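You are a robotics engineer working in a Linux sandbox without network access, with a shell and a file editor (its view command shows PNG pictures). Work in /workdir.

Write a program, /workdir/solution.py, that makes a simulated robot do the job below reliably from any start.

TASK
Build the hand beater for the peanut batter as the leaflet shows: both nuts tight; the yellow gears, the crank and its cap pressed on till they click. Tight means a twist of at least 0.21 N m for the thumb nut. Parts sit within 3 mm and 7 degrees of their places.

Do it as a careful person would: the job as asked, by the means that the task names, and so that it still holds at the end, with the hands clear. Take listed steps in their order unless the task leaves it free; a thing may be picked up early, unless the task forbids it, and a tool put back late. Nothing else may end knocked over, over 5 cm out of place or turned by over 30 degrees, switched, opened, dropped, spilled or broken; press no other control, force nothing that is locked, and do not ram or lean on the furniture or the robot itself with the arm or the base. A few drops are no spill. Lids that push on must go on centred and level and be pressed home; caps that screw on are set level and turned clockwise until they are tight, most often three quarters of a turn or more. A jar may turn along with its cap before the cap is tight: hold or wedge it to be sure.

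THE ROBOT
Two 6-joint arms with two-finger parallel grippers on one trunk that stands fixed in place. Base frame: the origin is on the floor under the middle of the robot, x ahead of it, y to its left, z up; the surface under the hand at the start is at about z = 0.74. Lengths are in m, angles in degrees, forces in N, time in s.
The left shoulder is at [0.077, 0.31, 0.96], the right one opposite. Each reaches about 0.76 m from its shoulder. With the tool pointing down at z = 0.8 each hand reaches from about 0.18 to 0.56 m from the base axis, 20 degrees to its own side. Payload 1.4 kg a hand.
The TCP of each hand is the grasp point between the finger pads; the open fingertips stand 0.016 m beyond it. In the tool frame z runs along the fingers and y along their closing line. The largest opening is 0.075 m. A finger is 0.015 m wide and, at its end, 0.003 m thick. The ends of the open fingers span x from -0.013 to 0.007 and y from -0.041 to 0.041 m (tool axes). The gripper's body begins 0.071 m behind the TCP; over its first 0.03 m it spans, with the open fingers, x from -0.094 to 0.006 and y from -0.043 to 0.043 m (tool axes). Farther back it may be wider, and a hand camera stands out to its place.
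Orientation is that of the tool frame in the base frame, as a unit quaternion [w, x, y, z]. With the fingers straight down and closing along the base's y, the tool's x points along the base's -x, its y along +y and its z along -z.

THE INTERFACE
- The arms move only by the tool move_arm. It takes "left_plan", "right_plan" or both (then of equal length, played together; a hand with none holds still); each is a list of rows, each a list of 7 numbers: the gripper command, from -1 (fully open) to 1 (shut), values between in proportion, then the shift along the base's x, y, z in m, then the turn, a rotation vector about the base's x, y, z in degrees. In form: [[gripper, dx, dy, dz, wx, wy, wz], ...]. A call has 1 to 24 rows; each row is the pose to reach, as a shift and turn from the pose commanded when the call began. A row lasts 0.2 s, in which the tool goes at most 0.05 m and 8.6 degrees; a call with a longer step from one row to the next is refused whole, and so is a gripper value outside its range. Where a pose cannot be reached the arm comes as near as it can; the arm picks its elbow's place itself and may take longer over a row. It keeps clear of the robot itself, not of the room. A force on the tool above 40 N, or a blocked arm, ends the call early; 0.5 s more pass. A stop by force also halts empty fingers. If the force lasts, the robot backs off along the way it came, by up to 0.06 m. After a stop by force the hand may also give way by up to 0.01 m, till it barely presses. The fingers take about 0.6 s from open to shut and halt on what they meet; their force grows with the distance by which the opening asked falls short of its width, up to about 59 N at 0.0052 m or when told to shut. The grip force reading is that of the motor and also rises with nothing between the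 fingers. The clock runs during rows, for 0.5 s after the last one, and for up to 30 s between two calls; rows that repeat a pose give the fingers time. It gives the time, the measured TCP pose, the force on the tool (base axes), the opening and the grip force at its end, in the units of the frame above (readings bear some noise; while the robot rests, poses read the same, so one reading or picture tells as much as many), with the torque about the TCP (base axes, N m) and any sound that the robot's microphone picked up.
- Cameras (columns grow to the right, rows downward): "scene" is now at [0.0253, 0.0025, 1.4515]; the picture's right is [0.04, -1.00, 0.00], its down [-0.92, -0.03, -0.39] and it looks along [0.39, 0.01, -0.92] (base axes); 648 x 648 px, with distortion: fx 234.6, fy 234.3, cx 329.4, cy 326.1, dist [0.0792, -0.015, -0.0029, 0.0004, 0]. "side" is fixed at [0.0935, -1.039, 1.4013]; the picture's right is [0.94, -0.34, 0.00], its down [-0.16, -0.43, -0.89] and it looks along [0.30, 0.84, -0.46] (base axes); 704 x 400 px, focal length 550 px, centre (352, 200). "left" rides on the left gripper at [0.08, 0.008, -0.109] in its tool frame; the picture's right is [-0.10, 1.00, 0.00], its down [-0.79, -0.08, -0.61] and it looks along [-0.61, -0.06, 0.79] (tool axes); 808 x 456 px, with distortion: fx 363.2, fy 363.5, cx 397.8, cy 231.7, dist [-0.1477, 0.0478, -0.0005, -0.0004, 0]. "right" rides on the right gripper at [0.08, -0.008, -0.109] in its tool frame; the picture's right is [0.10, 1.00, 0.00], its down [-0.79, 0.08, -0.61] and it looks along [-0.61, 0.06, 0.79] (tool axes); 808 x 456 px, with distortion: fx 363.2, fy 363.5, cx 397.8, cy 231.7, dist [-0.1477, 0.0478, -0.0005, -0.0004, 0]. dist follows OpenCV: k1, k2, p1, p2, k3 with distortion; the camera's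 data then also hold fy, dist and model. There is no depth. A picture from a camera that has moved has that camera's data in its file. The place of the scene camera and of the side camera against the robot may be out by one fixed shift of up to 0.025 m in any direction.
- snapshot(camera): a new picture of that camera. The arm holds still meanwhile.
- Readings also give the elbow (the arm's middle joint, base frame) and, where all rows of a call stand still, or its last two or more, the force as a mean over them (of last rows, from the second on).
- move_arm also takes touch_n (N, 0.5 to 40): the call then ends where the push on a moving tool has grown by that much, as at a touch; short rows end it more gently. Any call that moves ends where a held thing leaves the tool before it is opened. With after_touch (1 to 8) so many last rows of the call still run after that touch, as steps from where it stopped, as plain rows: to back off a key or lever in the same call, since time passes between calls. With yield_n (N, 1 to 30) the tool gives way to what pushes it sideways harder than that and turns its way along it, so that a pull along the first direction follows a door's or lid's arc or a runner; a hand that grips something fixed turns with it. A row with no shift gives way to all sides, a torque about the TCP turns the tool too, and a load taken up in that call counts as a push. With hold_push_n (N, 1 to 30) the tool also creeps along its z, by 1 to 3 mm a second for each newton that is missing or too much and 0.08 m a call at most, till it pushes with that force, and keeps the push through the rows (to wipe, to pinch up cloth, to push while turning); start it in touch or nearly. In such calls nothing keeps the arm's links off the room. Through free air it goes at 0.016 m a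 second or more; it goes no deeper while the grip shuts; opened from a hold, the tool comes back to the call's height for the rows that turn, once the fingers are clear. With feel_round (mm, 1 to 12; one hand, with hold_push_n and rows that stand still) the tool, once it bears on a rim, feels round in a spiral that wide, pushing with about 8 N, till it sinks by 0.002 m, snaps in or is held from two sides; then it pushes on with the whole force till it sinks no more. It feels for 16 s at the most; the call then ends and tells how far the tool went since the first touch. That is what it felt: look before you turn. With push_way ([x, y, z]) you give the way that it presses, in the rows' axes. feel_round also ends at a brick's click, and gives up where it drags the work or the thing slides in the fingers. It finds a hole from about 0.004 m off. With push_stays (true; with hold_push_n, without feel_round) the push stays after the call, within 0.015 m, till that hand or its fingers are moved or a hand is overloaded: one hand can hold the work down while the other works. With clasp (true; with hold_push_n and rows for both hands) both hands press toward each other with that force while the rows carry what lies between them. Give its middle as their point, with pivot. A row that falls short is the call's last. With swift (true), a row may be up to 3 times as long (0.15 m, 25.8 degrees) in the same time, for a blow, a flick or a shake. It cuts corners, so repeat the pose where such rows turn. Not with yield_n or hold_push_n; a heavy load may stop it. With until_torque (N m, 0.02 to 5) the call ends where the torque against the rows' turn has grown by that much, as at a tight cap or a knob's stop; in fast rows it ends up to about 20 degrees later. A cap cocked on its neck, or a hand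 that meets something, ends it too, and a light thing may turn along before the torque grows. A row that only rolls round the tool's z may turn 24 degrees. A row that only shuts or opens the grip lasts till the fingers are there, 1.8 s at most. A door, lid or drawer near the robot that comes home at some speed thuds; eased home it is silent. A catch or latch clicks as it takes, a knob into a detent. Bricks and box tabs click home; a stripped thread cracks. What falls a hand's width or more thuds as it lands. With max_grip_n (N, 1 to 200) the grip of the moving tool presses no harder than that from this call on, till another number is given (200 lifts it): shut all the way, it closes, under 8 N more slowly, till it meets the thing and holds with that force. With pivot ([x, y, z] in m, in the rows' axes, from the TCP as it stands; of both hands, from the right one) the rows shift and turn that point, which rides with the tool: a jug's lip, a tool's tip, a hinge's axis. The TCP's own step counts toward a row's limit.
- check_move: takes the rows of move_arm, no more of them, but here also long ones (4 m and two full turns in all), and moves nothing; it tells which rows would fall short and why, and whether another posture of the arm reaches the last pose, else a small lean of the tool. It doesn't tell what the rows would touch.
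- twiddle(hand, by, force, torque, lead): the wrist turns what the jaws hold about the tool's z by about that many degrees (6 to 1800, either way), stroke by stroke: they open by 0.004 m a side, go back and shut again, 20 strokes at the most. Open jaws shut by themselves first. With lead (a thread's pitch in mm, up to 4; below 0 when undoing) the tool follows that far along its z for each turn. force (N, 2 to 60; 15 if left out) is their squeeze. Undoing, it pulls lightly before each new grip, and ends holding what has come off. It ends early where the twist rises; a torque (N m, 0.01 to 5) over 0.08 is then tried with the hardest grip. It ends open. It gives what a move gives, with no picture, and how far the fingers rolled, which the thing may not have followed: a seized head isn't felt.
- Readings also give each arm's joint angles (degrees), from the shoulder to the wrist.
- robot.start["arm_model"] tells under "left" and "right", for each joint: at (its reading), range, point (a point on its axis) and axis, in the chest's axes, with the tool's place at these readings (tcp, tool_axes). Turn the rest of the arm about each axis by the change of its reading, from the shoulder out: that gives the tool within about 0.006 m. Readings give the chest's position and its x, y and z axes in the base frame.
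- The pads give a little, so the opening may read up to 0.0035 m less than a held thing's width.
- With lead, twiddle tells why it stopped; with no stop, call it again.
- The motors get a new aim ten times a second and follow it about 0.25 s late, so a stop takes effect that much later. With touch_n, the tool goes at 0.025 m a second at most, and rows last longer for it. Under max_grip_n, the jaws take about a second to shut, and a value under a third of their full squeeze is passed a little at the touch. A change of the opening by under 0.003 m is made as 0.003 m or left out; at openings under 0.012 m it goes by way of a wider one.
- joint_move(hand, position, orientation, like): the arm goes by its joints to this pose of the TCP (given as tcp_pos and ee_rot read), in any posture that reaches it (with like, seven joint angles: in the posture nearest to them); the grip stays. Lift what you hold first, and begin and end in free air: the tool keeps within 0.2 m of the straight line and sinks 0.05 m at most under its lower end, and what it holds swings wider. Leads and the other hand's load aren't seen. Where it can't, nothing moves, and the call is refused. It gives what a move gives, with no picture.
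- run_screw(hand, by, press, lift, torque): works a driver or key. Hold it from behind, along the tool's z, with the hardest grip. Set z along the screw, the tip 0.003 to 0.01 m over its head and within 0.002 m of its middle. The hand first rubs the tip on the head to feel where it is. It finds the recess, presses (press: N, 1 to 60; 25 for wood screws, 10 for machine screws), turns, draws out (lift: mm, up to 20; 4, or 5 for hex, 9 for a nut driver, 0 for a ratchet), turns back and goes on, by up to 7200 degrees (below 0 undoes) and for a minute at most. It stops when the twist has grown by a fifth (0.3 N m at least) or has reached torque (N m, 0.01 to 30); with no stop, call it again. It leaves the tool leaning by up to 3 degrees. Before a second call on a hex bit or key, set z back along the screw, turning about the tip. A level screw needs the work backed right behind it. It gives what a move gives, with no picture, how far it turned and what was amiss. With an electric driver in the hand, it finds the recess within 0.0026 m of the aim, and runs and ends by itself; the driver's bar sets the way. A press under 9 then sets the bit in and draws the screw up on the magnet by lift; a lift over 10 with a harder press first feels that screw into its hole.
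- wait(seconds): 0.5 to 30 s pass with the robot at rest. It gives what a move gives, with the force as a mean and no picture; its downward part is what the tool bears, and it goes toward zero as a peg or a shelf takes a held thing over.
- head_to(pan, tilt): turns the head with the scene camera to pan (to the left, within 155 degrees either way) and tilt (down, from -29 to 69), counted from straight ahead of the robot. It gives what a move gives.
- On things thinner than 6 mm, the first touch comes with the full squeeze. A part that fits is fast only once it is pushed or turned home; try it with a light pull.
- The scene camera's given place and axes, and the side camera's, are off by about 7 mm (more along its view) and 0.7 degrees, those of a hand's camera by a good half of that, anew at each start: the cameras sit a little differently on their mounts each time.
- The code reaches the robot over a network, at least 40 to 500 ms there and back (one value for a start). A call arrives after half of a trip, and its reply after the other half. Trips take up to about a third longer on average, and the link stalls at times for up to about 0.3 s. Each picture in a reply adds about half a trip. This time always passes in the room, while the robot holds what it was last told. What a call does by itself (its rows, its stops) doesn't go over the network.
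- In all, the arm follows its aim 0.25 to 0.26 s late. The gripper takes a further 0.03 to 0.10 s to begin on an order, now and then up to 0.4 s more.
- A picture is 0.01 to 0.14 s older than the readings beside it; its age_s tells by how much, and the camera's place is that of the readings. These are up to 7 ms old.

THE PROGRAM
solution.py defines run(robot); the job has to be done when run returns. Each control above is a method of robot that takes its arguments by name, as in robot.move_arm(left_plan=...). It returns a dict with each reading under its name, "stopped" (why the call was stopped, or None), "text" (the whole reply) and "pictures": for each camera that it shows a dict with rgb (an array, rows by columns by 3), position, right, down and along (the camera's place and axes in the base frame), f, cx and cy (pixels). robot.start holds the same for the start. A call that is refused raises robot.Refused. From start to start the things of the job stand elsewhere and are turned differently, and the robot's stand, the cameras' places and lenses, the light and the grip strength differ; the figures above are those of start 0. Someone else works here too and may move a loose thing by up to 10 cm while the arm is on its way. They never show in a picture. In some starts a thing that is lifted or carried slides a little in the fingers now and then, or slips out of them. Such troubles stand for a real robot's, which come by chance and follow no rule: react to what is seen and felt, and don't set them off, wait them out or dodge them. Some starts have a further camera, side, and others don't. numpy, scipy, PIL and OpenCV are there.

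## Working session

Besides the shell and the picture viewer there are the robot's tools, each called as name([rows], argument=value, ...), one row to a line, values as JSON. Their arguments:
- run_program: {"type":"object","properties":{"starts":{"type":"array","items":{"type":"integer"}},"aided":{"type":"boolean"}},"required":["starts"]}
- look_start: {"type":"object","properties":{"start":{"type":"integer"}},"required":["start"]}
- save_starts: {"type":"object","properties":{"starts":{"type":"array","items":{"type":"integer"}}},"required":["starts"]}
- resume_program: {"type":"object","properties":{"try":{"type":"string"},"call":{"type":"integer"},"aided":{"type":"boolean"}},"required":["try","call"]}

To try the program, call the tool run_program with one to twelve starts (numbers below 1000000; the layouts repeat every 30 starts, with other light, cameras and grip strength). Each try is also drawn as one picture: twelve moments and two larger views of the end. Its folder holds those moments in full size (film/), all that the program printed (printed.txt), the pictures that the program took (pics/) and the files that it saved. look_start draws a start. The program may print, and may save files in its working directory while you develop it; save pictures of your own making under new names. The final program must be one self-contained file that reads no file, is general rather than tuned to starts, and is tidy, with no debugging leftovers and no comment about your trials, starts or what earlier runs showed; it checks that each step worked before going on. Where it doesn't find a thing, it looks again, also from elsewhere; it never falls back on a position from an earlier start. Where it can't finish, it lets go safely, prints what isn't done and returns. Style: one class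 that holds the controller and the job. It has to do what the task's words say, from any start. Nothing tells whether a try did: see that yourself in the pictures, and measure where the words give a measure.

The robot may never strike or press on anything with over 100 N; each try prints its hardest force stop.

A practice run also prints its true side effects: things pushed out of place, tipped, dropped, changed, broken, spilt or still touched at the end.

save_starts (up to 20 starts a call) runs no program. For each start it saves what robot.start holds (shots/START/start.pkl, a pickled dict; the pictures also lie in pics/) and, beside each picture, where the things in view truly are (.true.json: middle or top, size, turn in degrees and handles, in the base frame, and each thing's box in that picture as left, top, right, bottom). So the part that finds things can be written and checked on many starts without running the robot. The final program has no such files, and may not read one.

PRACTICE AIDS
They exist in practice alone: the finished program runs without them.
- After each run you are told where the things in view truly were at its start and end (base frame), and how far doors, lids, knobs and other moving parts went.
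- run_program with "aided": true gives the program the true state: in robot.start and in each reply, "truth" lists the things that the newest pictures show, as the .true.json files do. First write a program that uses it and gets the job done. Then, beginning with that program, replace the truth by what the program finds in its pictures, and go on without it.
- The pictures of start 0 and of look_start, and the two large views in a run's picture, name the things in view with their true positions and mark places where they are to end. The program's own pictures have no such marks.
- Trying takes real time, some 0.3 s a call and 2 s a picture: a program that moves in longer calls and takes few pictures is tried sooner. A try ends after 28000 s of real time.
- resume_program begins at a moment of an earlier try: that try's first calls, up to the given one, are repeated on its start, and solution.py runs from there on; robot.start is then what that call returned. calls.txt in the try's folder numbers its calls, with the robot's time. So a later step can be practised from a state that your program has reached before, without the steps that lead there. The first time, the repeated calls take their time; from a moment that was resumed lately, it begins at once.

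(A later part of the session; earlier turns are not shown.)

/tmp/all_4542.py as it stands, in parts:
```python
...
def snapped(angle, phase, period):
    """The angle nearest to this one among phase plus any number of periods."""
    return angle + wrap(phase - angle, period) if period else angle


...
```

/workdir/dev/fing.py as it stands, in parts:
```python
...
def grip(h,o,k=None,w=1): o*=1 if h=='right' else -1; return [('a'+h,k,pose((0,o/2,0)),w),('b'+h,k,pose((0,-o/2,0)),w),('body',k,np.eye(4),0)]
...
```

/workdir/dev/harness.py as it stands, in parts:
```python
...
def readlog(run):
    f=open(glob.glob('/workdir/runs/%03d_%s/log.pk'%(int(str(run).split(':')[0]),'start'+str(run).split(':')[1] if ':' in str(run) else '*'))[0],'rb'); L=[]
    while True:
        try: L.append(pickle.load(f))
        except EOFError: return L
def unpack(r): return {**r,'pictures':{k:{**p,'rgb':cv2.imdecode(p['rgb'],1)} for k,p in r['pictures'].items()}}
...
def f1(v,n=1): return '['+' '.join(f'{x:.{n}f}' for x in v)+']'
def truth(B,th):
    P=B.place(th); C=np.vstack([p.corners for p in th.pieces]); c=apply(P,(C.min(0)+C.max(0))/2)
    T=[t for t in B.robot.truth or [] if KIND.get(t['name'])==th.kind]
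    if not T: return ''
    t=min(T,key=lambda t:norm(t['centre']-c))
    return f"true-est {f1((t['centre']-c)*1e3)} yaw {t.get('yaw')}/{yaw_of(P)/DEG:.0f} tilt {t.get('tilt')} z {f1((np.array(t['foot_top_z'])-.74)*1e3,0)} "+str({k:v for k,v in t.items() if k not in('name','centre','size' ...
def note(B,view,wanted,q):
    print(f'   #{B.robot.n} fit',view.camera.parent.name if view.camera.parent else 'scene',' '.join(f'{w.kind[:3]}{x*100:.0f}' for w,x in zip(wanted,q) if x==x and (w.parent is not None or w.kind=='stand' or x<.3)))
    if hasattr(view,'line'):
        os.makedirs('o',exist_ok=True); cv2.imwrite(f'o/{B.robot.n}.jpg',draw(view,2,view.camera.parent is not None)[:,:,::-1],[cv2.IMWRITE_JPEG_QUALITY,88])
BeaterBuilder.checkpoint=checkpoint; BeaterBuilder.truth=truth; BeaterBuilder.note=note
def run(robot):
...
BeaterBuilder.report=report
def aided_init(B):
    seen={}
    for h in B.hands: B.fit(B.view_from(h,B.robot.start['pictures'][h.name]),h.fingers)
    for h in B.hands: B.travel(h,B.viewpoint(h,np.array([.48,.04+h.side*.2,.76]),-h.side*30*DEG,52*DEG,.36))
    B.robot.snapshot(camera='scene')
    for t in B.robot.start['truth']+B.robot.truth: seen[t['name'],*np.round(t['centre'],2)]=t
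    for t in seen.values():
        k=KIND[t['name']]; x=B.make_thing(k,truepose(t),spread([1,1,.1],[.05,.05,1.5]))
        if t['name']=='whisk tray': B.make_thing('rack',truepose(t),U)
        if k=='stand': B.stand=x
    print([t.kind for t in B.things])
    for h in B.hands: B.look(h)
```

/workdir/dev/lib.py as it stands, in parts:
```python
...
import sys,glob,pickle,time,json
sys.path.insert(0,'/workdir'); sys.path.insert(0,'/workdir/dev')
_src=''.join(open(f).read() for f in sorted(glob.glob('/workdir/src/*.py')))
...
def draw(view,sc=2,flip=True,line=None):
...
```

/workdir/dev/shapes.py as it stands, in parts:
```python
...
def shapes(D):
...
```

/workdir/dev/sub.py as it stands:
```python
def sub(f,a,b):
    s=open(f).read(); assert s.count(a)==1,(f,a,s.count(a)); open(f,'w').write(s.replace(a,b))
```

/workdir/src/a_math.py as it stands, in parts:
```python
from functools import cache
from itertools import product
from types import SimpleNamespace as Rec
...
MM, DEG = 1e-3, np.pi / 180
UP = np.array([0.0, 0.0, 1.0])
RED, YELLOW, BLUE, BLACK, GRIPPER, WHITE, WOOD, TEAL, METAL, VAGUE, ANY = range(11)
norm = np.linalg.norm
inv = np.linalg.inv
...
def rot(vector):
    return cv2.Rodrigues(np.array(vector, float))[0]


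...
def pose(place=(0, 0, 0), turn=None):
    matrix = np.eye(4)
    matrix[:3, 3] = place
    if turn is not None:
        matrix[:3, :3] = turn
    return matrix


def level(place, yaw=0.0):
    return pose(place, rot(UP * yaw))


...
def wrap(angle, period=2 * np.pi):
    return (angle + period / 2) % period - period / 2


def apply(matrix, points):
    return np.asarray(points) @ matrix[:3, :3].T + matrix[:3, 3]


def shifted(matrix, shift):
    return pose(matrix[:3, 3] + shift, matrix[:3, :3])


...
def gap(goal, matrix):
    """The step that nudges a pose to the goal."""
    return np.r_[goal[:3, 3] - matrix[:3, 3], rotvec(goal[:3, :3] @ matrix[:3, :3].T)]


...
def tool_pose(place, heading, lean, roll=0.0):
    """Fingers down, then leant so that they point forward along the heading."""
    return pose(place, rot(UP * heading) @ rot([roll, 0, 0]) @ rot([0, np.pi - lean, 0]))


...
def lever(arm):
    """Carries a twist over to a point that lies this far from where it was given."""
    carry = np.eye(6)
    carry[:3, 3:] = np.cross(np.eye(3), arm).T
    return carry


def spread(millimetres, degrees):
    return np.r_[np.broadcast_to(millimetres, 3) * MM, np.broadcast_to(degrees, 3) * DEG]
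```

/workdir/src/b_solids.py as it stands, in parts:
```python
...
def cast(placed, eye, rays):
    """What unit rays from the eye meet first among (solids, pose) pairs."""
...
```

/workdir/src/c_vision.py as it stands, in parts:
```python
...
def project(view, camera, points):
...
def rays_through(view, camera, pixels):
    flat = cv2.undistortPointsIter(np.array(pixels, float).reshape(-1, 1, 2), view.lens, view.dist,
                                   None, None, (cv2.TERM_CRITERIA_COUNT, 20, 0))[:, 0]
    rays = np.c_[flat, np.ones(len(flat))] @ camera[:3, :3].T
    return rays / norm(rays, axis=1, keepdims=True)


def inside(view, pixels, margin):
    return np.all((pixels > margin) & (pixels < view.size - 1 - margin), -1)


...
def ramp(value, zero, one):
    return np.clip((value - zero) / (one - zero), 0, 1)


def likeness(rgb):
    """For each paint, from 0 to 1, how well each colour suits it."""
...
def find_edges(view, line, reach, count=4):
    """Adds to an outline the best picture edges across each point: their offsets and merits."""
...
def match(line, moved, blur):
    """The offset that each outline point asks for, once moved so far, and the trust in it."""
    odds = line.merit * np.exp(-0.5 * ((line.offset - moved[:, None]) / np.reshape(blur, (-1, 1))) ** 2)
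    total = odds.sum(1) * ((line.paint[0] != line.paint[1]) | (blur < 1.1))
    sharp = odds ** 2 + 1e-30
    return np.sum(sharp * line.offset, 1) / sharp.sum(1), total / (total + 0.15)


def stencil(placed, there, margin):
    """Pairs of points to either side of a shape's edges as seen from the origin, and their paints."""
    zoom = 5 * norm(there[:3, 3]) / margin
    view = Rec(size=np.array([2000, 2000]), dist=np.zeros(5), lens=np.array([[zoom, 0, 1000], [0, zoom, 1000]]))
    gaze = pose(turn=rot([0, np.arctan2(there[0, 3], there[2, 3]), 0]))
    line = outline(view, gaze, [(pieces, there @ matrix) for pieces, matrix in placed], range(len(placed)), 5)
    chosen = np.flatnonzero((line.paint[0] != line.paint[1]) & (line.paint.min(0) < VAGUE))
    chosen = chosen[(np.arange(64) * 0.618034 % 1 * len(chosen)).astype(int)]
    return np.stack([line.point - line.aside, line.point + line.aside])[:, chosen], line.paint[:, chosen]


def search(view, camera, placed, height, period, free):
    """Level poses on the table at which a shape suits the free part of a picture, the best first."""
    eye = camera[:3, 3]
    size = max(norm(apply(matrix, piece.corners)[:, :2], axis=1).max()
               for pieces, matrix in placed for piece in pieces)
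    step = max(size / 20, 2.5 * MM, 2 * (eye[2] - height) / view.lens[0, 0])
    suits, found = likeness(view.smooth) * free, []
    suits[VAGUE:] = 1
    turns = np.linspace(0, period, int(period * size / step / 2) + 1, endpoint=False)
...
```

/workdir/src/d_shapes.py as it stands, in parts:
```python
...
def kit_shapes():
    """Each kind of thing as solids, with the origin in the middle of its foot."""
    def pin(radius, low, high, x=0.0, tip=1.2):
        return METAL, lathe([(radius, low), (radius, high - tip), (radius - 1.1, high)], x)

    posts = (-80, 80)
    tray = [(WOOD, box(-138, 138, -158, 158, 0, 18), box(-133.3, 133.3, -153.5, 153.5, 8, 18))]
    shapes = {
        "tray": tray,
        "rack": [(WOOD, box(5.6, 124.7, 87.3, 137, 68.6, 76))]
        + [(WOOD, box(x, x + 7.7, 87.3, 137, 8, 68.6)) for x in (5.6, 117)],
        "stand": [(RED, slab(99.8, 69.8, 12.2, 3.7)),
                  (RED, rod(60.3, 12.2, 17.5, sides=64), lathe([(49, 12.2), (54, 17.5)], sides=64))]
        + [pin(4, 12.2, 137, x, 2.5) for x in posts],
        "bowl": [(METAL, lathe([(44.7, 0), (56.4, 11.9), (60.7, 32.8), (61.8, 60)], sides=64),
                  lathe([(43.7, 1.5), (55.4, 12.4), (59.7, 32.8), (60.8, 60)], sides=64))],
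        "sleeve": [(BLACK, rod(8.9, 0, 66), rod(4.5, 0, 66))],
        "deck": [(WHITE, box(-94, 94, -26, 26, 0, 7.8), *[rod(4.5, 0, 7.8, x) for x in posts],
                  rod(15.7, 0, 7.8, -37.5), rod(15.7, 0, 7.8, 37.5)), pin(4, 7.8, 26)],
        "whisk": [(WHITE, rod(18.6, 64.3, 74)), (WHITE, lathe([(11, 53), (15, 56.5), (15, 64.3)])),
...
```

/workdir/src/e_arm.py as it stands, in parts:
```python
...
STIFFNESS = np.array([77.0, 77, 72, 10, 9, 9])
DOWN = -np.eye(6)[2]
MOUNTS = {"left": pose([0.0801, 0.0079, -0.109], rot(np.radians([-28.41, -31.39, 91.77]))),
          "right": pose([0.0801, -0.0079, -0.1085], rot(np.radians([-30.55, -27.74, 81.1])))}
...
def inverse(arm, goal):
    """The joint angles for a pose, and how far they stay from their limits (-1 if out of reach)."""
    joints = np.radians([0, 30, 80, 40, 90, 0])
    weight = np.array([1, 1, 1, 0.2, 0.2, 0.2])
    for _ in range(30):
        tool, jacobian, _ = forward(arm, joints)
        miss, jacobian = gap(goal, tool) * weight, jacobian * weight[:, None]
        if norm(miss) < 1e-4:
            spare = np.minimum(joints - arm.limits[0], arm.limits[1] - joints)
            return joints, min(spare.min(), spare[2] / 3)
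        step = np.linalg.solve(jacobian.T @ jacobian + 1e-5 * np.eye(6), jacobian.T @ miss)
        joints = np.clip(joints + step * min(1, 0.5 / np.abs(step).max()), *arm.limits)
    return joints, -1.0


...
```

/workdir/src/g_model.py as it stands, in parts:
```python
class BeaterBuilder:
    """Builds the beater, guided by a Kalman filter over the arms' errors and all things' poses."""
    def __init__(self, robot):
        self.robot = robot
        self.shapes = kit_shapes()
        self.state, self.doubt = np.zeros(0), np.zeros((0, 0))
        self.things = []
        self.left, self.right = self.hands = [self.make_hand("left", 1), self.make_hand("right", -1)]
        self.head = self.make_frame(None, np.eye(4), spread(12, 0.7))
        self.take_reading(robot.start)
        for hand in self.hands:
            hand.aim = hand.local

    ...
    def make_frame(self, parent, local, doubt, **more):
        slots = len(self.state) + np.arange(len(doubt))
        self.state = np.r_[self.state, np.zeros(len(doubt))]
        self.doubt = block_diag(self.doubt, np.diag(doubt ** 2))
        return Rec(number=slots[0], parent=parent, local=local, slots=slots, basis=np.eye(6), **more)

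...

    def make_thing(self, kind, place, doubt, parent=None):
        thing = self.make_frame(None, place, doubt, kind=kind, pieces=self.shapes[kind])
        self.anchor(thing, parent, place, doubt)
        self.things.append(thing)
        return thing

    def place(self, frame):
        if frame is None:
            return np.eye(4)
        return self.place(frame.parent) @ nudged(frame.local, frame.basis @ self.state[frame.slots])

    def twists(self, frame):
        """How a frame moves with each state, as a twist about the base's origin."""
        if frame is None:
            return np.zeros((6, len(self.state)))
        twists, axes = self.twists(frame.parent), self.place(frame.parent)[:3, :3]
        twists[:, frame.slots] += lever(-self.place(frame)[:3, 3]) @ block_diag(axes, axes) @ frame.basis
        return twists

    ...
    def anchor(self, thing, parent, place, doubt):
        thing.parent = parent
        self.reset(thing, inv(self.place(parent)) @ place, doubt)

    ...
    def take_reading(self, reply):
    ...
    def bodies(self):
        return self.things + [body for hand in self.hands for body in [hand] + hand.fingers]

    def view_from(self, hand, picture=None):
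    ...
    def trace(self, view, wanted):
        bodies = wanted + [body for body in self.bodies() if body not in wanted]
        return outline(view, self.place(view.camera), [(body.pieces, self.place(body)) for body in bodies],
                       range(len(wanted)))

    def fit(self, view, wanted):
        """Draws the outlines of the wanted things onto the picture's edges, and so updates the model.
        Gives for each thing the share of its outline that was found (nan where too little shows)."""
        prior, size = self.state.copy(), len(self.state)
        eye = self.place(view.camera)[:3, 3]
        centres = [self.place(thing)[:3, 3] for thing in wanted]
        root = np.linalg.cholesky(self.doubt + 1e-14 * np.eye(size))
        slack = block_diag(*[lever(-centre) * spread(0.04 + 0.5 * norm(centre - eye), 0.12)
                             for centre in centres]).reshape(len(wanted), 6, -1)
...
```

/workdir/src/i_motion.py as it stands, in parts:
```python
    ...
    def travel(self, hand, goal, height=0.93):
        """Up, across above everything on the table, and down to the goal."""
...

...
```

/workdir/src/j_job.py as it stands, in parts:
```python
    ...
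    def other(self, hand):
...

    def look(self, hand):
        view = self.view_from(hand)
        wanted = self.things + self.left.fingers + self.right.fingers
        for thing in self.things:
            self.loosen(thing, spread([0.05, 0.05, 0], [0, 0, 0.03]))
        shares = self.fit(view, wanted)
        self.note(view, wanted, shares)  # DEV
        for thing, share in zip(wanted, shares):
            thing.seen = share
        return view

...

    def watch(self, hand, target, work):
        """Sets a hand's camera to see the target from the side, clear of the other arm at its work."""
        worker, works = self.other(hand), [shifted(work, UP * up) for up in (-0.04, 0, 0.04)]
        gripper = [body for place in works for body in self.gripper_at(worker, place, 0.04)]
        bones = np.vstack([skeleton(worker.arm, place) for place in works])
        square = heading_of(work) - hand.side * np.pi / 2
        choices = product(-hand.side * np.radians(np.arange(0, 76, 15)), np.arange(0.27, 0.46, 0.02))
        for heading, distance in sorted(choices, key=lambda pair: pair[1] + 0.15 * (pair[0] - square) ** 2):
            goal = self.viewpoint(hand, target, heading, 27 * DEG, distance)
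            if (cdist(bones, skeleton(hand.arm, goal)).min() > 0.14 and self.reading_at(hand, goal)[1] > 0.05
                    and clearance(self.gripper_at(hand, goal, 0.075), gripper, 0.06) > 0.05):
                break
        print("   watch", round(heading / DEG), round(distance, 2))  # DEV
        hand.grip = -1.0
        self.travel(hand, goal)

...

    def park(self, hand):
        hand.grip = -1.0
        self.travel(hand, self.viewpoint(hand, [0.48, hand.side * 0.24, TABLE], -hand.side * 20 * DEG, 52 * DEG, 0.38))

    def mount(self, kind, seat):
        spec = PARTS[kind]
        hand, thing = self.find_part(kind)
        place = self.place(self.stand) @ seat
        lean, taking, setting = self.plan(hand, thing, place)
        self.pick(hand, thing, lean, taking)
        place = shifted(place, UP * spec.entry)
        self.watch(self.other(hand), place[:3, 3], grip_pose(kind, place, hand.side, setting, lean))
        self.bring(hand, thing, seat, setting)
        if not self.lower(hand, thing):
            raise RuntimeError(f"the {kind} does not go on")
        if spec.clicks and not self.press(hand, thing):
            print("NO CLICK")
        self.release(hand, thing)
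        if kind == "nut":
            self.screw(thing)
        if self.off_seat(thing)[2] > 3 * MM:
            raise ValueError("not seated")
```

```bash
cd /workdir && cat > /tmp/e.py <<'E'
import sys,re; sys.path.insert(0,'/workdir/dev')
from sub import sub
f='/workdir/src/c_vision.py'
s=open(f).read(); s=s[:s.index('def search(')]
s+='''def search(view, camera, placed, height, period, known):
    """Level poses on the table where a shape suits the picture beside the known things, with scores."""
    eye, found = camera[:3, 3], []
    size = max(norm(apply(matrix, piece.corners)[:, :2], axis=1).max()
               for pieces, matrix in placed for piece in pieces)
    step = max(size / 25, 2.5 * MM, 2 * (eye[2] - height) / view.lens[0, 0])
    suits = likeness(view.smooth)
    ground = suits[[WOOD, TEAL]].max(0)
    suits[METAL] = (1 - suits[:BLACK].max(0)) * (1 - 0.6 * ground)
    suits[:VAGUE] *= ~covered(view, camera, known)
    suits[VAGUE:] = 0.6 + 0.4 * ground
    for ring in np.arange(0.05, 0.7, 0.1):
        farther, bearings = np.mgrid[-0.05:0.05:step, 0:2 * np.pi:step / (ring + 0.05)].reshape(2, -1)

        def spot(points, chosen):
            flat = (points[..., 0] + farther[chosen] + 1j * points[..., 1]) * np.exp(1j * bearings[chosen])
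            return np.stack(np.broadcast_arrays(flat.real, flat.imag, points[..., 2]), -1) + eye

        foot = np.array([ring, 0, height - eye[2]])
        feet = spot(foot, np.s_[:])
        usable = np.flatnonzero(np.all((feet[:, :2] > WORK_AREA[0]) & (feet[:, :2] < WORK_AREA[1]), 1)
                                & inside(view, project(view, camera, feet), 4))
        for turn in np.linspace(0, period, int(period * size / step / 2) + 1, endpoint=False)[:len(usable)]:
            points, paints = stencil(placed, level(foot, turn), step)
            left, total = usable, np.zeros(len(usable))
            for first, last, least in ((0, 6, 0.12), (6, 20, 0.2), (20, 64, 0.25)):
                pixels = project(view, camera, spot(points[:, None, first:last], left[:, None]))
                column, row = np.moveaxis(np.clip(pixels + 0.5, 0, view.size - 1).astype(int), -1, 0)
                paint = paints[:, None, first:last]
                fitting = suits[paint, row, column] * (1 - (paint <= BLACK) * suits[paint, row[::-1], column[::-1]])
                contrast = norm(np.subtract(*view.smooth[row, column]), axis=-1)
                total = total + np.sum(fitting.prod(0) * ramp(contrast, 10, 45), 1)
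                left, total = left[total > least * last], total[total > least * last]
            found += [(total[k] / 64, feet[left[k]], turn + bearings[left[k]]) for k in np.argsort(-total)[:50]]
    best = []
    for score, foot, yaw in sorted(found, key=lambda entry: -entry[0]):
        if len(best) < 4 and all(norm(foot - other[:3, 3]) > max(size / 2, 15 * MM) for _, other in best):
            best.append((score, level(foot, snapped(-np.pi / 2, yaw, period))))
    return best
'''
s=s.replace('def stencil(','''def covered(view, camera, placed):
    """The mask of the pixels that show these solids."""
    pixels = np.mgrid[1:view.size[0]:3, 1:view.size[1]:3].T
    owner = cast(placed, camera[:3, 3], rays_through(view, camera, pixels)).owner.reshape(pixels.shape[:2])
    return cv2.resize(np.uint8(owner >= 0), view.size) > 0


def stencil(''')
open(f,'w').write(s)

sub('/workdir/src/e_arm.py','''            spare = np.minimum(joints - arm.limits[0], arm.limits[1] - joints)
            return joints, min(spare.min(), spare[2] / 3)
''','''            return joints, min(*joints - arm.limits[0], *arm.limits[1] - joints, (joints[2] - STRETCHED) / 2)
''')
sub('/workdir/src/e_arm.py','DOWN = -np.eye(6)[2]\n','STRETCHED = 22 * DEG\nDOWN = -np.eye(6)[2]\n')
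sub('/workdir/src/d_shapes.py','''    tray = [(WOOD, box(-138, 138, -158, 158, 0, 18), box(-133.3, 133.3, -153.5, 153.5, 8, 18))]
''','')
sub('/workdir/src/d_shapes.py','''        "tray": tray,
        "rack": [(WOOD, box(5.6, 124.7, 87.3, 137, 68.6, 76))]
        + [(WOOD, box(x, x + 7.7, 87.3, 137, 8, 68.6)) for x in (5.6, 117)],
''','''        "tray": [(WOOD, box(-138, 138, -158, 158, 0, 18), box(-133.3, 133.3, -153.5, 153.5, 8, 18))],
''')
sub('/workdir/src/a_math.py','from itertools import product','from itertools import cycle, product')
sub('/workdir/src/a_math.py','def apply(matrix','''def snapped(angle, phase, period):
    """The angle nearest to this one among phase plus any number of periods."""
    return angle + wrap(phase - angle, period) if period else angle


def apply(matrix''')
E
python /tmp/e.py
cat > src/f_parts.py <<'E'


# ---------------------------------------------------------------- the things and their places

def kind(rest=8, period=0, seats=(), entry=0, hold=(0, 0, 0), width=0, flats=0, lift=15, clicks=False, snug=True):
    """In mm and degrees. rest: the height of its foot as it lies ready. period, flats: its symmetry and
    that of its grip. seats: its places, along the stand and up. entry: how far above them it meets its
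    mate. hold: where the pads go, ahead, inward and up from the foot. lift: the rise that frees it."""
    return Rec(rest=rest * MM, period=period * DEG, seats=[pose((x * MM, 0, z * MM)) for x, z in seats],
               entry=entry * MM, hold=np.array(hold) * MM, width=width * MM, flats=flats * DEG,
               lift=lift * MM, clicks=clicks, snug=snug)


LANDMARKS = {"stand": kind(rest=0, period=180), "tray": kind(rest=0, period=180)}
PARTS = {
    "bowl": kind(seats=[(0, 12.2)], entry=6, hold=(0, 59, 50), width=4, lift=20, snug=False),
    "sleeve": kind(seats=[(80, 12.2), (-80, 12.2)], entry=125, hold=(0, 0, 57), width=18),
    "deck": kind(seats=[(0, 78)], entry=59, hold=(0, 0, 18), width=8, period=180, rest=18),
    "whisk": kind(seats=[(37.5, 22), (-37.5, 22)], entry=10, hold=(0, 0, 83), width=8, lift=72, rest=12, snug=False),
    "yellow gear": kind(seats=[(-37.5, 96), (37.5, 96)], entry=12, hold=(0, 0, 21), width=16, period=30, clicks=True),
    "blue gear": kind(seats=[(0, 86)], entry=18, hold=(0, 0, 38), width=14, period=20),
    "bridge": kind(seats=[(0, 86)], entry=51, hold=(-10, 0, 29), width=28, period=180, flats=180),
    "nut": kind(seats=[(-80, 124), (80, 124)], entry=13, hold=(0, 0, 10.5), width=26, flats=45),
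    "crank": kind(seats=[(0, 135)], entry=12, hold=(0, 0, 15), width=20.6, period=360, clicks=True),
    "cap": kind(seats=[(0, 152.7)], entry=7.6, hold=(0, 0, 9.5), width=20.6, clicks=True)}
KINDS = LANDMARKS | PARTS
SEARCH_ORDER = ("stand", "tray", "tray", "bridge", "blue gear", "yellow gear", "yellow gear", "deck", "bowl",
                "sleeve", "sleeve", "crank", "nut", "nut", "cap", "whisk", "whisk")
TABLE = 0.74
TRAY_FLOOR = 8 * MM
WORK_AREA = np.array([[0.22, -0.6], [0.72, 0.6]])
PAD = np.array([-2, 0, 9]) * MM


def grip_pose(spec, place, side, heading, lean, roll=0.0):
    point = apply(place, UP * spec.hold[2]) + rot(UP * heading) @ (spec.hold * [1, -side, 0])
    return tool_pose(point, heading, lean, roll) @ pose(-PAD)
E
cat > /tmp/e.py <<'E'
import sys,re; sys.path.insert(0,'/workdir/dev')
from sub import sub
f='/workdir/src/g_model.py'
sub(f,'''        self.shapes = kit_shapes()
''','')
sub(f,'''        self.things = []
''','')
sub(f,'''        self.take_reading(robot.start)
''','''        shapes = kit_shapes()
        self.kit = [self.make_frame(None, np.eye(4), spread(0, 0), kind=name, spec=KINDS[name],
                                    pieces=shapes[name]) for name in SEARCH_ORDER]
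        self.stand, self.things = self.kit[0], []
        self.lookouts = cycle([(0.47, 0.28, 20), (0.44, 0.16, 0), (0.58, 0.22, 25), (0.38, 0.32, 40)])
        self.take_reading(robot.start)
''')
s=open(f).read()
s=s[:s.index('    def make_thing(')]+s[s.index('    def place(self'):s.index('    def fit(self')]
s+='''    def fit(self, view, wanted, loosened=(), widest=30.0):
        """Draws the outlines of the wanted things onto the picture's edges, with more doubt on the loosened
        frames. Gives the model so updated, and the share of each outline that was found (nan if unseen)."""
        prior, doubt, size = self.state, self.doubt.copy(), len(self.state)
        for frame, more in loosened:
            doubt[frame.slots[-6:], frame.slots[-6:]] += more ** 2
        eye = self.place(view.camera)[:3, 3]
        centres = [self.place(thing)[:3, 3] for thing in wanted]
        root = np.linalg.cholesky(doubt + 1e-14 * np.eye(size))
        slack = block_diag(*[lever(-centre) * spread(0.04 + 0.5 * norm(centre - eye), 0.12)
                             for centre in centres]).reshape(len(wanted), 6, -1)
        steps = np.zeros(size + 6 * len(wanted))
        while True:
            line = self.trace(view, wanted)
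            if not len(line.point):
                self.state = prior
                return Rec(state=prior, doubt=doubt, wanted=wanted, shares=[np.nan] * len(wanted), share=np.nan)
            sway = np.array([np.c_[(self.twists(thing) - self.twists(view.camera)) @ root, loose]
                             for thing, loose in zip(wanted, slack)])
            pull = np.c_[line.slope, np.cross(line.point, line.slope)]
            pull = (np.eye(len(wanted))[line.owner, :, None] * pull[:, None]).reshape(len(pull), -1)
            sway = sway.reshape(pull.shape[1], -1)
            unsure = np.clip(1.5 * np.sqrt(np.sum(pull @ (sway @ sway.T) * pull, 1)), 1.5, widest)
            widest, before = unsure.max(), steps
            find_edges(view, line, int(2 * widest + 1))
            for share in (1, 1, 0.8, 0.6, 0.45):
                moved, blur = pull @ (sway @ (steps - before)), np.maximum(unsure * share, 0.7)
                offset, trust = match(line, moved, blur)
                weighted = pull.T * trust / (2 * blur ** 2)
                information = np.eye(len(steps)) + sway.T @ (weighted @ pull) @ sway
                steps = np.linalg.solve(information, sway.T @ (weighted @ (offset + pull @ (sway @ before))))
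            self.state = prior + root @ steps[:size]
            if widest < 1.6:
                break
            widest = max(1.5, widest * 0.55)
        state, self.state = self.state, prior
        counts, found = (np.bincount(line.owner, weights, len(wanted)) for weights in (None, trust))
        things = [thing.kind != "finger" for thing in wanted]
        return Rec(state=state, doubt=root @ inv(information)[:size, :size] @ root.T, wanted=wanted,
                   line=line, trust=trust, view=view,  # DEV
                   shares=found / np.where(counts < 10, np.nan, counts),
                   share=found[things].sum() / max(counts[things].sum(), 10))

    def accept(self, fitted):
        self.state, self.doubt = fitted.state, fitted.doubt
        for thing, share in zip(fitted.wanted, fitted.shares):
            thing.seen = share
'''
open(f,'w').write(s)
E
python /tmp/e.py
cat > src/h_seeing.py <<'E'

    # ------------------------------------------------------------ looking and finding

    def family(self, thing):
        return [thing] + [other for other in self.things if other.parent is thing]

    def look(self, hand, *suspects):
        """Takes a picture and brings the model in line with it. The suspects may have moved a little."""
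        view = self.view_from(hand)
        wanted = [thing for thing in self.things if hand or thing.kind in LANDMARKS]
        wanted += self.left.fingers + self.right.fingers if hand else []
        drift = [(thing, spread([0.05, 0.05, 0], [0, 0, 0.03])) for thing in self.things]
        if wanted:
            plain, jolted = (self.fit(view, wanted, drift + [(hand or self.head, spread(5, 1.2) * jolt)])
                             for jolt in (0, 1))
            self.accept(jolted if jolted.share > plain.share + 0.03 else plain)
            self.note(plain, jolted)  # DEV
        for thing in suspects:
            doubt = spread(4, 7) if thing.parent else spread([6, 6, 2], [0, 0, 7])
            plain, moved = (self.fit(view, self.family(thing), [(thing, doubt * size)]) for size in (0, 1))
            if moved.share > max(plain.share + 0.07, 0.35):
                print("  > shifted", thing.kind, round(plain.share, 2), round(moved.share, 2), (moved.state - self.state)[thing.slots] / spread(1, 1))  # DEV
                self.accept(moved)
        return view

    def locate(self, views, thing):
        """Searches pictures for a thing, wherever it may stand. Tells whether it was found."""
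        family, spec, guesses = self.family(thing), thing.spec, []
        shape = [(member.pieces, inv(self.place(thing)) @ self.place(member)) for member in family]
        trays = [(other.pieces, self.place(other)) for other in self.things if other.kind == "tray"]
        known = [(body.pieces, self.place(body)) for body in self.bodies()
                 if body not in family and (body.kind != "tray" or thing.kind == "tray")]
        for view in views:
            camera = self.place(view.camera)
            guesses += [(score - 0.6 * norm(gap(place, camera)[:3]), place, view)
                        for score, place in search(view, camera, shape, TABLE + spec.rest,
                                                   spec.period or spec.flats, known)]
        before = thing.local, self.state.copy(), self.doubt.copy()
        for score, place, view in sorted(guesses, key=lambda guess: -guess[0]):
            ray = gap(place, self.place(view.camera))[:3]
            astray = thing.kind in PARTS and cast(trays, place[:3, 3] + UP, -UP[None]).owner[0] < 0
            place = shifted(place, -astray * TRAY_FLOOR * ray / ray[2])
            self.anchor(thing, None, place, spread([30, 30, 3 if astray else 0.3], [0.05, 0.05, 10]))
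            fitted = self.fit(view, family, widest=3.0 if thing.kind in PARTS else 7.0)
            self.tried(thing, fitted, score + 0.6 * norm(ray), view)  # DEV
            if fitted.share > 0.36:
                self.accept(fitted)
                self.things += [thing] * (thing not in self.things)
                return True
        thing.local, self.state, self.doubt = before
        return False

    def viewpoint(self, hand, target, heading, slope, distance):
        """The pose from which a hand's camera looks down at the target, past the fingers."""
        turn = tool_pose((0, 0, 0), heading, 69 * DEG - slope)
        eye = target - distance * rot(UP * heading) @ [np.cos(slope), 0, -np.sin(slope)]
        return shifted(turn, eye - apply(turn, MOUNTS[hand.name][:3, 3]))

    def park(self, hand, ahead=0.47, aside=0.28, heading=20):
        """Takes an empty hand out of the way, to where it overlooks its side of the table."""
        hand.grip = -1.0
        target = [ahead, hand.side * aside, TABLE]
        self.travel(hand, self.viewpoint(hand, target, -hand.side * heading * DEG, 47 * DEG, 0.42))

    def survey(self):
        """Looks for all that is missing, each time from other places."""
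        lookout = next(self.lookouts)
        for hand in self.hands:
            self.park(hand, *lookout)
        for cameras, kinds in (([None], LANDMARKS), (self.hands, KINDS)):
            views = [self.look(camera) for camera in cameras]
            for thing in self.kit:
                if thing.kind in kinds and thing not in self.things:
                    self.locate(views, thing)

    def find(self, name):
        """The nearest loose thing of a kind."""
        for _ in range(6):
            found = [thing for thing in self.things if thing.kind == name and thing.parent is None]
            if found:
                return min(found, key=lambda thing: self.place(thing)[0, 3])
            self.survey()
        raise LookupError(f"the {name} is nowhere to be seen")
E
python - <<'E'
import sys; sys.path.insert(0,'/workdir/dev')
from sub import sub
f='/workdir/src/j_job.py'; s=open(f).read()
s=s[:s.index('    def look(self')]+s[s.index('    def watch(self'):s.index('    def park(self')]+s[s.index('    def mount(self'):]
open(f,'w').write(s)
f='/workdir/dev/harness.py'; s=open(f).read()
s=s[:s.index('def note(')]+'''def note(B,a,b):
    c=b if B.state is b.state else a
    if not hasattr(c,'view'): return
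    view=c.view
    print(f'   #{B.robot.n} fit',view.camera.parent.name if view.camera.parent else 'scene',f'{a.share:.2f}/{b.share:.2f}'+' JOLT'*(c is b),' '.join(f'{w.kind[:3]}{x*100:.0f}' for w,x in zip(c.wanted,c.shares) if x==x and (w.parent is not None and w.kind!='finger' or w.kind=='stand' or x<.3)))
    view.line,view.trust=c.line,c.trust
    os.makedirs('o',exist_ok=True); cv2.imwrite(f'o/{B.robot.n}.jpg',draw(view,2,view.camera.parent is not None)[:,:,::-1],[cv2.IMWRITE_JPEG_QUALITY,80])
def tried(B,th,f,score,view):
    x=B.state; B.state=f.state
    print('   tried',th.kind,view.camera.parent.name if view.camera.parent else 'scene',f'{score:.2f} {f.share:.2f}',f1(B.place(th)[:3,3]*1e3,0),B.truth(th)[:45],f'cpu{time.process_time():.0f}'); B.state=x
BeaterBuilder.tried=tried
'''+s[s.index('BeaterBuilder.checkpoint='):s.index('def aided_init')]
open(f,'w').write(s)
E
cat > dev/exp.py <<'E'
from harness import *
def main(B):
    for h in B.hands: B.accept(B.fit(B.view_from(h,B.robot.start['pictures'][h.name]),h.fingers))
    for k in range(4):
        B.things=[t for t in B.things if t.kind in LANDMARKS]
        B.survey(); print('MISSING',[t.kind for t in B.kit if t not in B.things])
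E
rm -f ck/on; cd dev; python -c "import harness"
```

```text
(no output)
```

```bash
cd /workdir && cat > dev/replay.py <<'E'
from harness import *
import exp
class Fake:
    def __init__(s,L,stop): s.L=L[:stop]; s.start=unpack(L[0][2]); s.n=0; s.lastn=0; s.npic=0; s.truth=s.start.get('truth'); s.Refused=KeyError
    def tell(s,h): pass
    def __getattr__(s,name):
        def call(**kw):
            s.n+=1
            if s.n>=len(s.L): raise SystemExit
            assert s.L[s.n][0]==name,(s.n,name); r=unpack(s.L[s.n][2]); s.truth=r.get('truth') or s.truth; return r
        return call
if __name__=='__main__':
  os.makedirs('/tmp/rp',exist_ok=True); os.chdir('/tmp/rp')
  for run in sys.argv[2:]:
    print('##',run)
    try: exp.main(BeaterBuilder(Fake(readlog(run),int(sys.argv[1])+1)))
    except SystemExit: pass
E
cd dev; python replay.py 5 17:1 17:17 2>&1 | cut -c1-150
```

```text
## 17:1
   tried stand scene 0.46 0.59 [478 92 740] true-est [-3.8 -14.0 -0.5] yaw -85.0/-86 tilt cpu3
   tried tray scene 0.72 0.63 [454 -194 740] true-est [-7.3 -15.6 0.1] yaw -90.0/-91 tilt  cpu4
   tried tray scene 0.71 0.57 [456 388 740] true-est [-8.8 -598.1 0.0] yaw -90.0/-88 tilt cpu5
   #4 fit left 0.57/0.57 sta69
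   #5 fit right 0.54/0.54 sta66
Traceback (most recent call last):
  File "/workdir/dev/replay.py", line 16, in <module>
    try: exp.main(BeaterBuilder(Fake(readlog(run),int(sys.argv[1])+1)))
         ~~~~~~~~^^^^^^^^^^^^^^^^^^^^^^^^^^^^^^^^^^^^^^^^^^^^^^^^^^^^^^
  File "/workdir/dev/exp.py", line 6, in main
    B.survey(); print('MISSING',[t.kind for t in B.kit if t not in B.things])
    ~~~~~~~~^^
  File "/tmp/all_4714.py", line 806, in survey
    self.locate(views, thing)
    ~~~~~~~~~~~^^^^^^^^^^^^^^
  File "/tmp/all_4714.py", line 774, in locate
    place = shifted(place, -astray * TRAY_FLOOR * ray / ray[2])
                           ^^^^^^^
TypeError: The numpy boolean negative, the `-` operator, is not supported, use the `~` operator or the logical_not function instead.
```

```bash
cd /workdir && sed -i 's/-astray \* TRAY_FLOOR \* ray/-TRAY_FLOOR * astray * ray/' src/h_seeing.py; cd dev; python replay.py 5 17:1 17:17 2>&1 | cut -c1-150
```

```text
## 17:1
   tried stand scene 0.46 0.59 [478 92 740] true-est [-3.8 -14.0 -0.5] yaw -85.0/-86 tilt cpu2
   tried tray scene 0.72 0.63 [454 -194 740] true-est [-7.3 -15.6 0.1] yaw -90.0/-91 tilt  cpu4
   tried tray scene 0.71 0.57 [456 388 740] true-est [-8.8 -598.1 0.0] yaw -90.0/-88 tilt cpu5
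   #4 fit left 0.57/0.57 sta69
   #5 fit right 0.54/0.54 sta66
   tried bridge right 0.97 0.57 [480 -192 748] true-est [-0.4 1.6 -0.5] yaw -90.0/-91 tilt 0 cpu9
   tried blue gear left 0.75 0.54 [412 -127 748] true-est [-0.3 2.1 -0.5] yaw -90.0/-90 tilt 0 cpu10
   tried yellow gear left 0.80 0.55 [336 -188 748] true-est [1.2 2.8 -0.0] yaw -90.0/-91 tilt 0  cpu10
   tried yellow gear right 0.62 0.56 [337 -114 748] true-est [0.1 -1.4 -0.0] yaw -90.0/-91 tilt 0 cpu11
   tried deck right 0.93 0.76 [556 -192 759] true-est [-0.6 1.9 -0.5] yaw -90.0/-91 tilt 0 cpu18
   tried bowl right 0.67 0.62 [376 381 748] true-est [-5.1 -8.9 -0.0] yaw -88.0/-89 tilt  cpu18
   tried sleeve left 0.84 0.64 [414 271 748] true-est [-4.8 -3.0 0.0] yaw -88.0/-90 tilt 0 cpu19
   tried sleeve left 0.85 0.69 [474 272 748] true-est [-5.1 -2.1 0.0] yaw -88.0/-92 tilt 0 cpu19
   tried crank right 0.64 0.55 [412 -211 748] true-est [0.4 0.7 -0.0] yaw -90.0/-90 tilt 0  cpu35
   tried nut left 0.68 0.63 [335 -258 748] true-est [1.8 3.3 -0.0] yaw -90.0/-74 tilt 0  cpu35
   tried nut left 0.48 0.32 [572 345 748] true-est [-235.2 -600.0 0.0] yaw -90.0/-104 t cpu36
   tried nut right 0.50 0.23 [227 94 744] true-est [109.9 -349.4 4.0] yaw -90.0/-86 til cpu36
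   tried nut left 0.48 0.27 [301 -69 741] true-est [36.4 -185.9 7.2] yaw -90.0/-89 tilt cpu36
   tried nut left 0.42 0.21 [365 -68 740] true-est [-28.0 -186.9 7.8] yaw -90.0/-82 til cpu36
   tried nut left 0.54 0.60 [334 -320 748] true-est [2.7 5.0 0.0] yaw -90.0/-103 tilt 0  cpu36
   tried cap left 0.45 0.45 [734 -46 740] true-est [-321.8 -269.1 7.6] yaw -90.0/-89 ti cpu36
   tried whisk left 0.83 0.71 [563 340 752] true-est [-5.7 -1.6 0.0] yaw -88.0/-89 tilt 0 cpu37
   tried whisk left 0.53 0.30 [603 232 745] true-est [-44.3 41.2 7.1] yaw -88.0/-92 tilt  cpu37
   tried whisk left 0.51 0.40 [567 274 752] true-est [-7.8 -0.8 0.0] yaw -88.0/-88 tilt 0 cpu37
MISSING []
## 17:17
   tried stand scene 0.59 0.63 [518 79 740] true-est [-10.8 -5.8 -0.5] yaw -75.0/-75 tilt cpu39
   tried tray scene 0.74 0.61 [518 -205 740] true-est [-21.1 -5.1 0.1] yaw -90.0/-90 tilt  cpu40
   tried tray scene 0.61 0.52 [509 378 740] true-est [-11.7 -587.9 0.0] yaw -90.0/-91 til cpu41
   #4 fit left 0.58/0.58 sta68
   #5 fit right 0.52/0.51 sta66
   tried bridge right 0.91 0.69 [540 -190 748] true-est [-10.4 -0.0 -0.2] yaw -90.0/-90 tilt cpu45
   tried blue gear right 0.54 0.45 [472 -125 748] true-est [-10.2 0.3 -0.5] yaw -90.0/-90 tilt  cpu46
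   tried yellow gear right 0.63 0.59 [397 -185 748] true-est [-10.5 0.4 -0.0] yaw -90.0/-90 tilt  cpu47
   tried yellow gear left 0.75 0.50 [396 -116 748] true-est [-8.9 1.4 -0.0] yaw -90.0/-90 tilt 0 cpu47
   tried deck right 0.87 0.75 [616 -189 758] true-est [-10.8 -0.6 -0.1] yaw -90.0/-90 tilt cpu52
   tried bowl right 0.63 0.63 [422 381 748] true-est [-8.6 -6.5 -0.1] yaw -91.0/-89 tilt  cpu53
   tried sleeve left 0.63 0.63 [456 271 748] true-est [-9.3 -2.1 0.1] yaw -91.0/-92 tilt 0 cpu53
   tried sleeve right 0.76 0.67 [518 275 748] true-est [-10.6 -6.3 -0.0] yaw -91.0/-90 tilt cpu53
   tried crank right 0.82 0.59 [473 -210 748] true-est [-11.0 0.2 0.0] yaw -90.0/-89 tilt 0 cpu68
   tried nut right 0.34 0.14 [507 -51 740] true-est [-120.4 -204.3 8.1] yaw -90.0/-90 ti cpu68
   tried nut right 0.33 0.13 [494 -55 740] true-est [-106.8 -200.2 8.0] yaw -90.0/-74 ti cpu68
   tried nut right 0.30 0.09 [456 -50 740] true-est [-69.0 -205.1 8.0] yaw -90.0/-81 til cpu68
   tried nut left 0.30 0.46 [562 256 748] true-est [-174.7 -510.9 -0.0] yaw -90.0/-95 t cpu68
   tried nut left 0.29 0.23 [423 327 748] true-est [-36.1 -581.5 0.0] yaw -90.0/-81 til cpu69
   tried nut right 0.34 0.15 [507 -51 740] true-est [-120.4 -204.0 8.1] yaw -90.0/-90 ti cpu69
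   tried nut right 0.33 0.12 [494 -55 740] true-est [-106.9 -200.2 8.0] yaw -90.0/-73 ti cpu69
   tried nut right 0.30 0.14 [456 -50 740] true-est [-69.4 -204.6 8.2] yaw -90.0/-81 til cpu69
   tried nut right 0.31 0.41 [615 -154 748] true-est [-228.3 -101.1 -0.0] yaw -90.0/-102  cpu69
   tried cap right 0.84 0.81 [473 -315 748] true-est [-11.0 0.0 -0.0] yaw -90.0/-90 tilt  cpu69
   tried whisk left 0.82 0.65 [607 334 752] true-est [-10.4 -1.4 0.0] yaw -91.0/-89 tilt  cpu70
   tried whisk left 0.54 0.46 [710 117 745] true-est [-113.3 150.5 7.3] yaw -91.0/-89 til cpu70
MISSING []
```

```bash
cd /workdir && cat > dev/exp.py <<'E'
from harness import *
def main(B):
    if isinstance(B.robot,Proxy): B.kit=B.kit[:3]
    for h in B.hands: B.accept(B.fit(B.view_from(h,B.robot.start['pictures'][h.name]),h.fingers))
    for k in range(4):
        B.things=[t for t in B.things if t.kind in LANDMARKS]
        B.survey(); print('MISSING',[t.kind for t in B.kit if t not in B.things])
E
```

```text
(no output)
```

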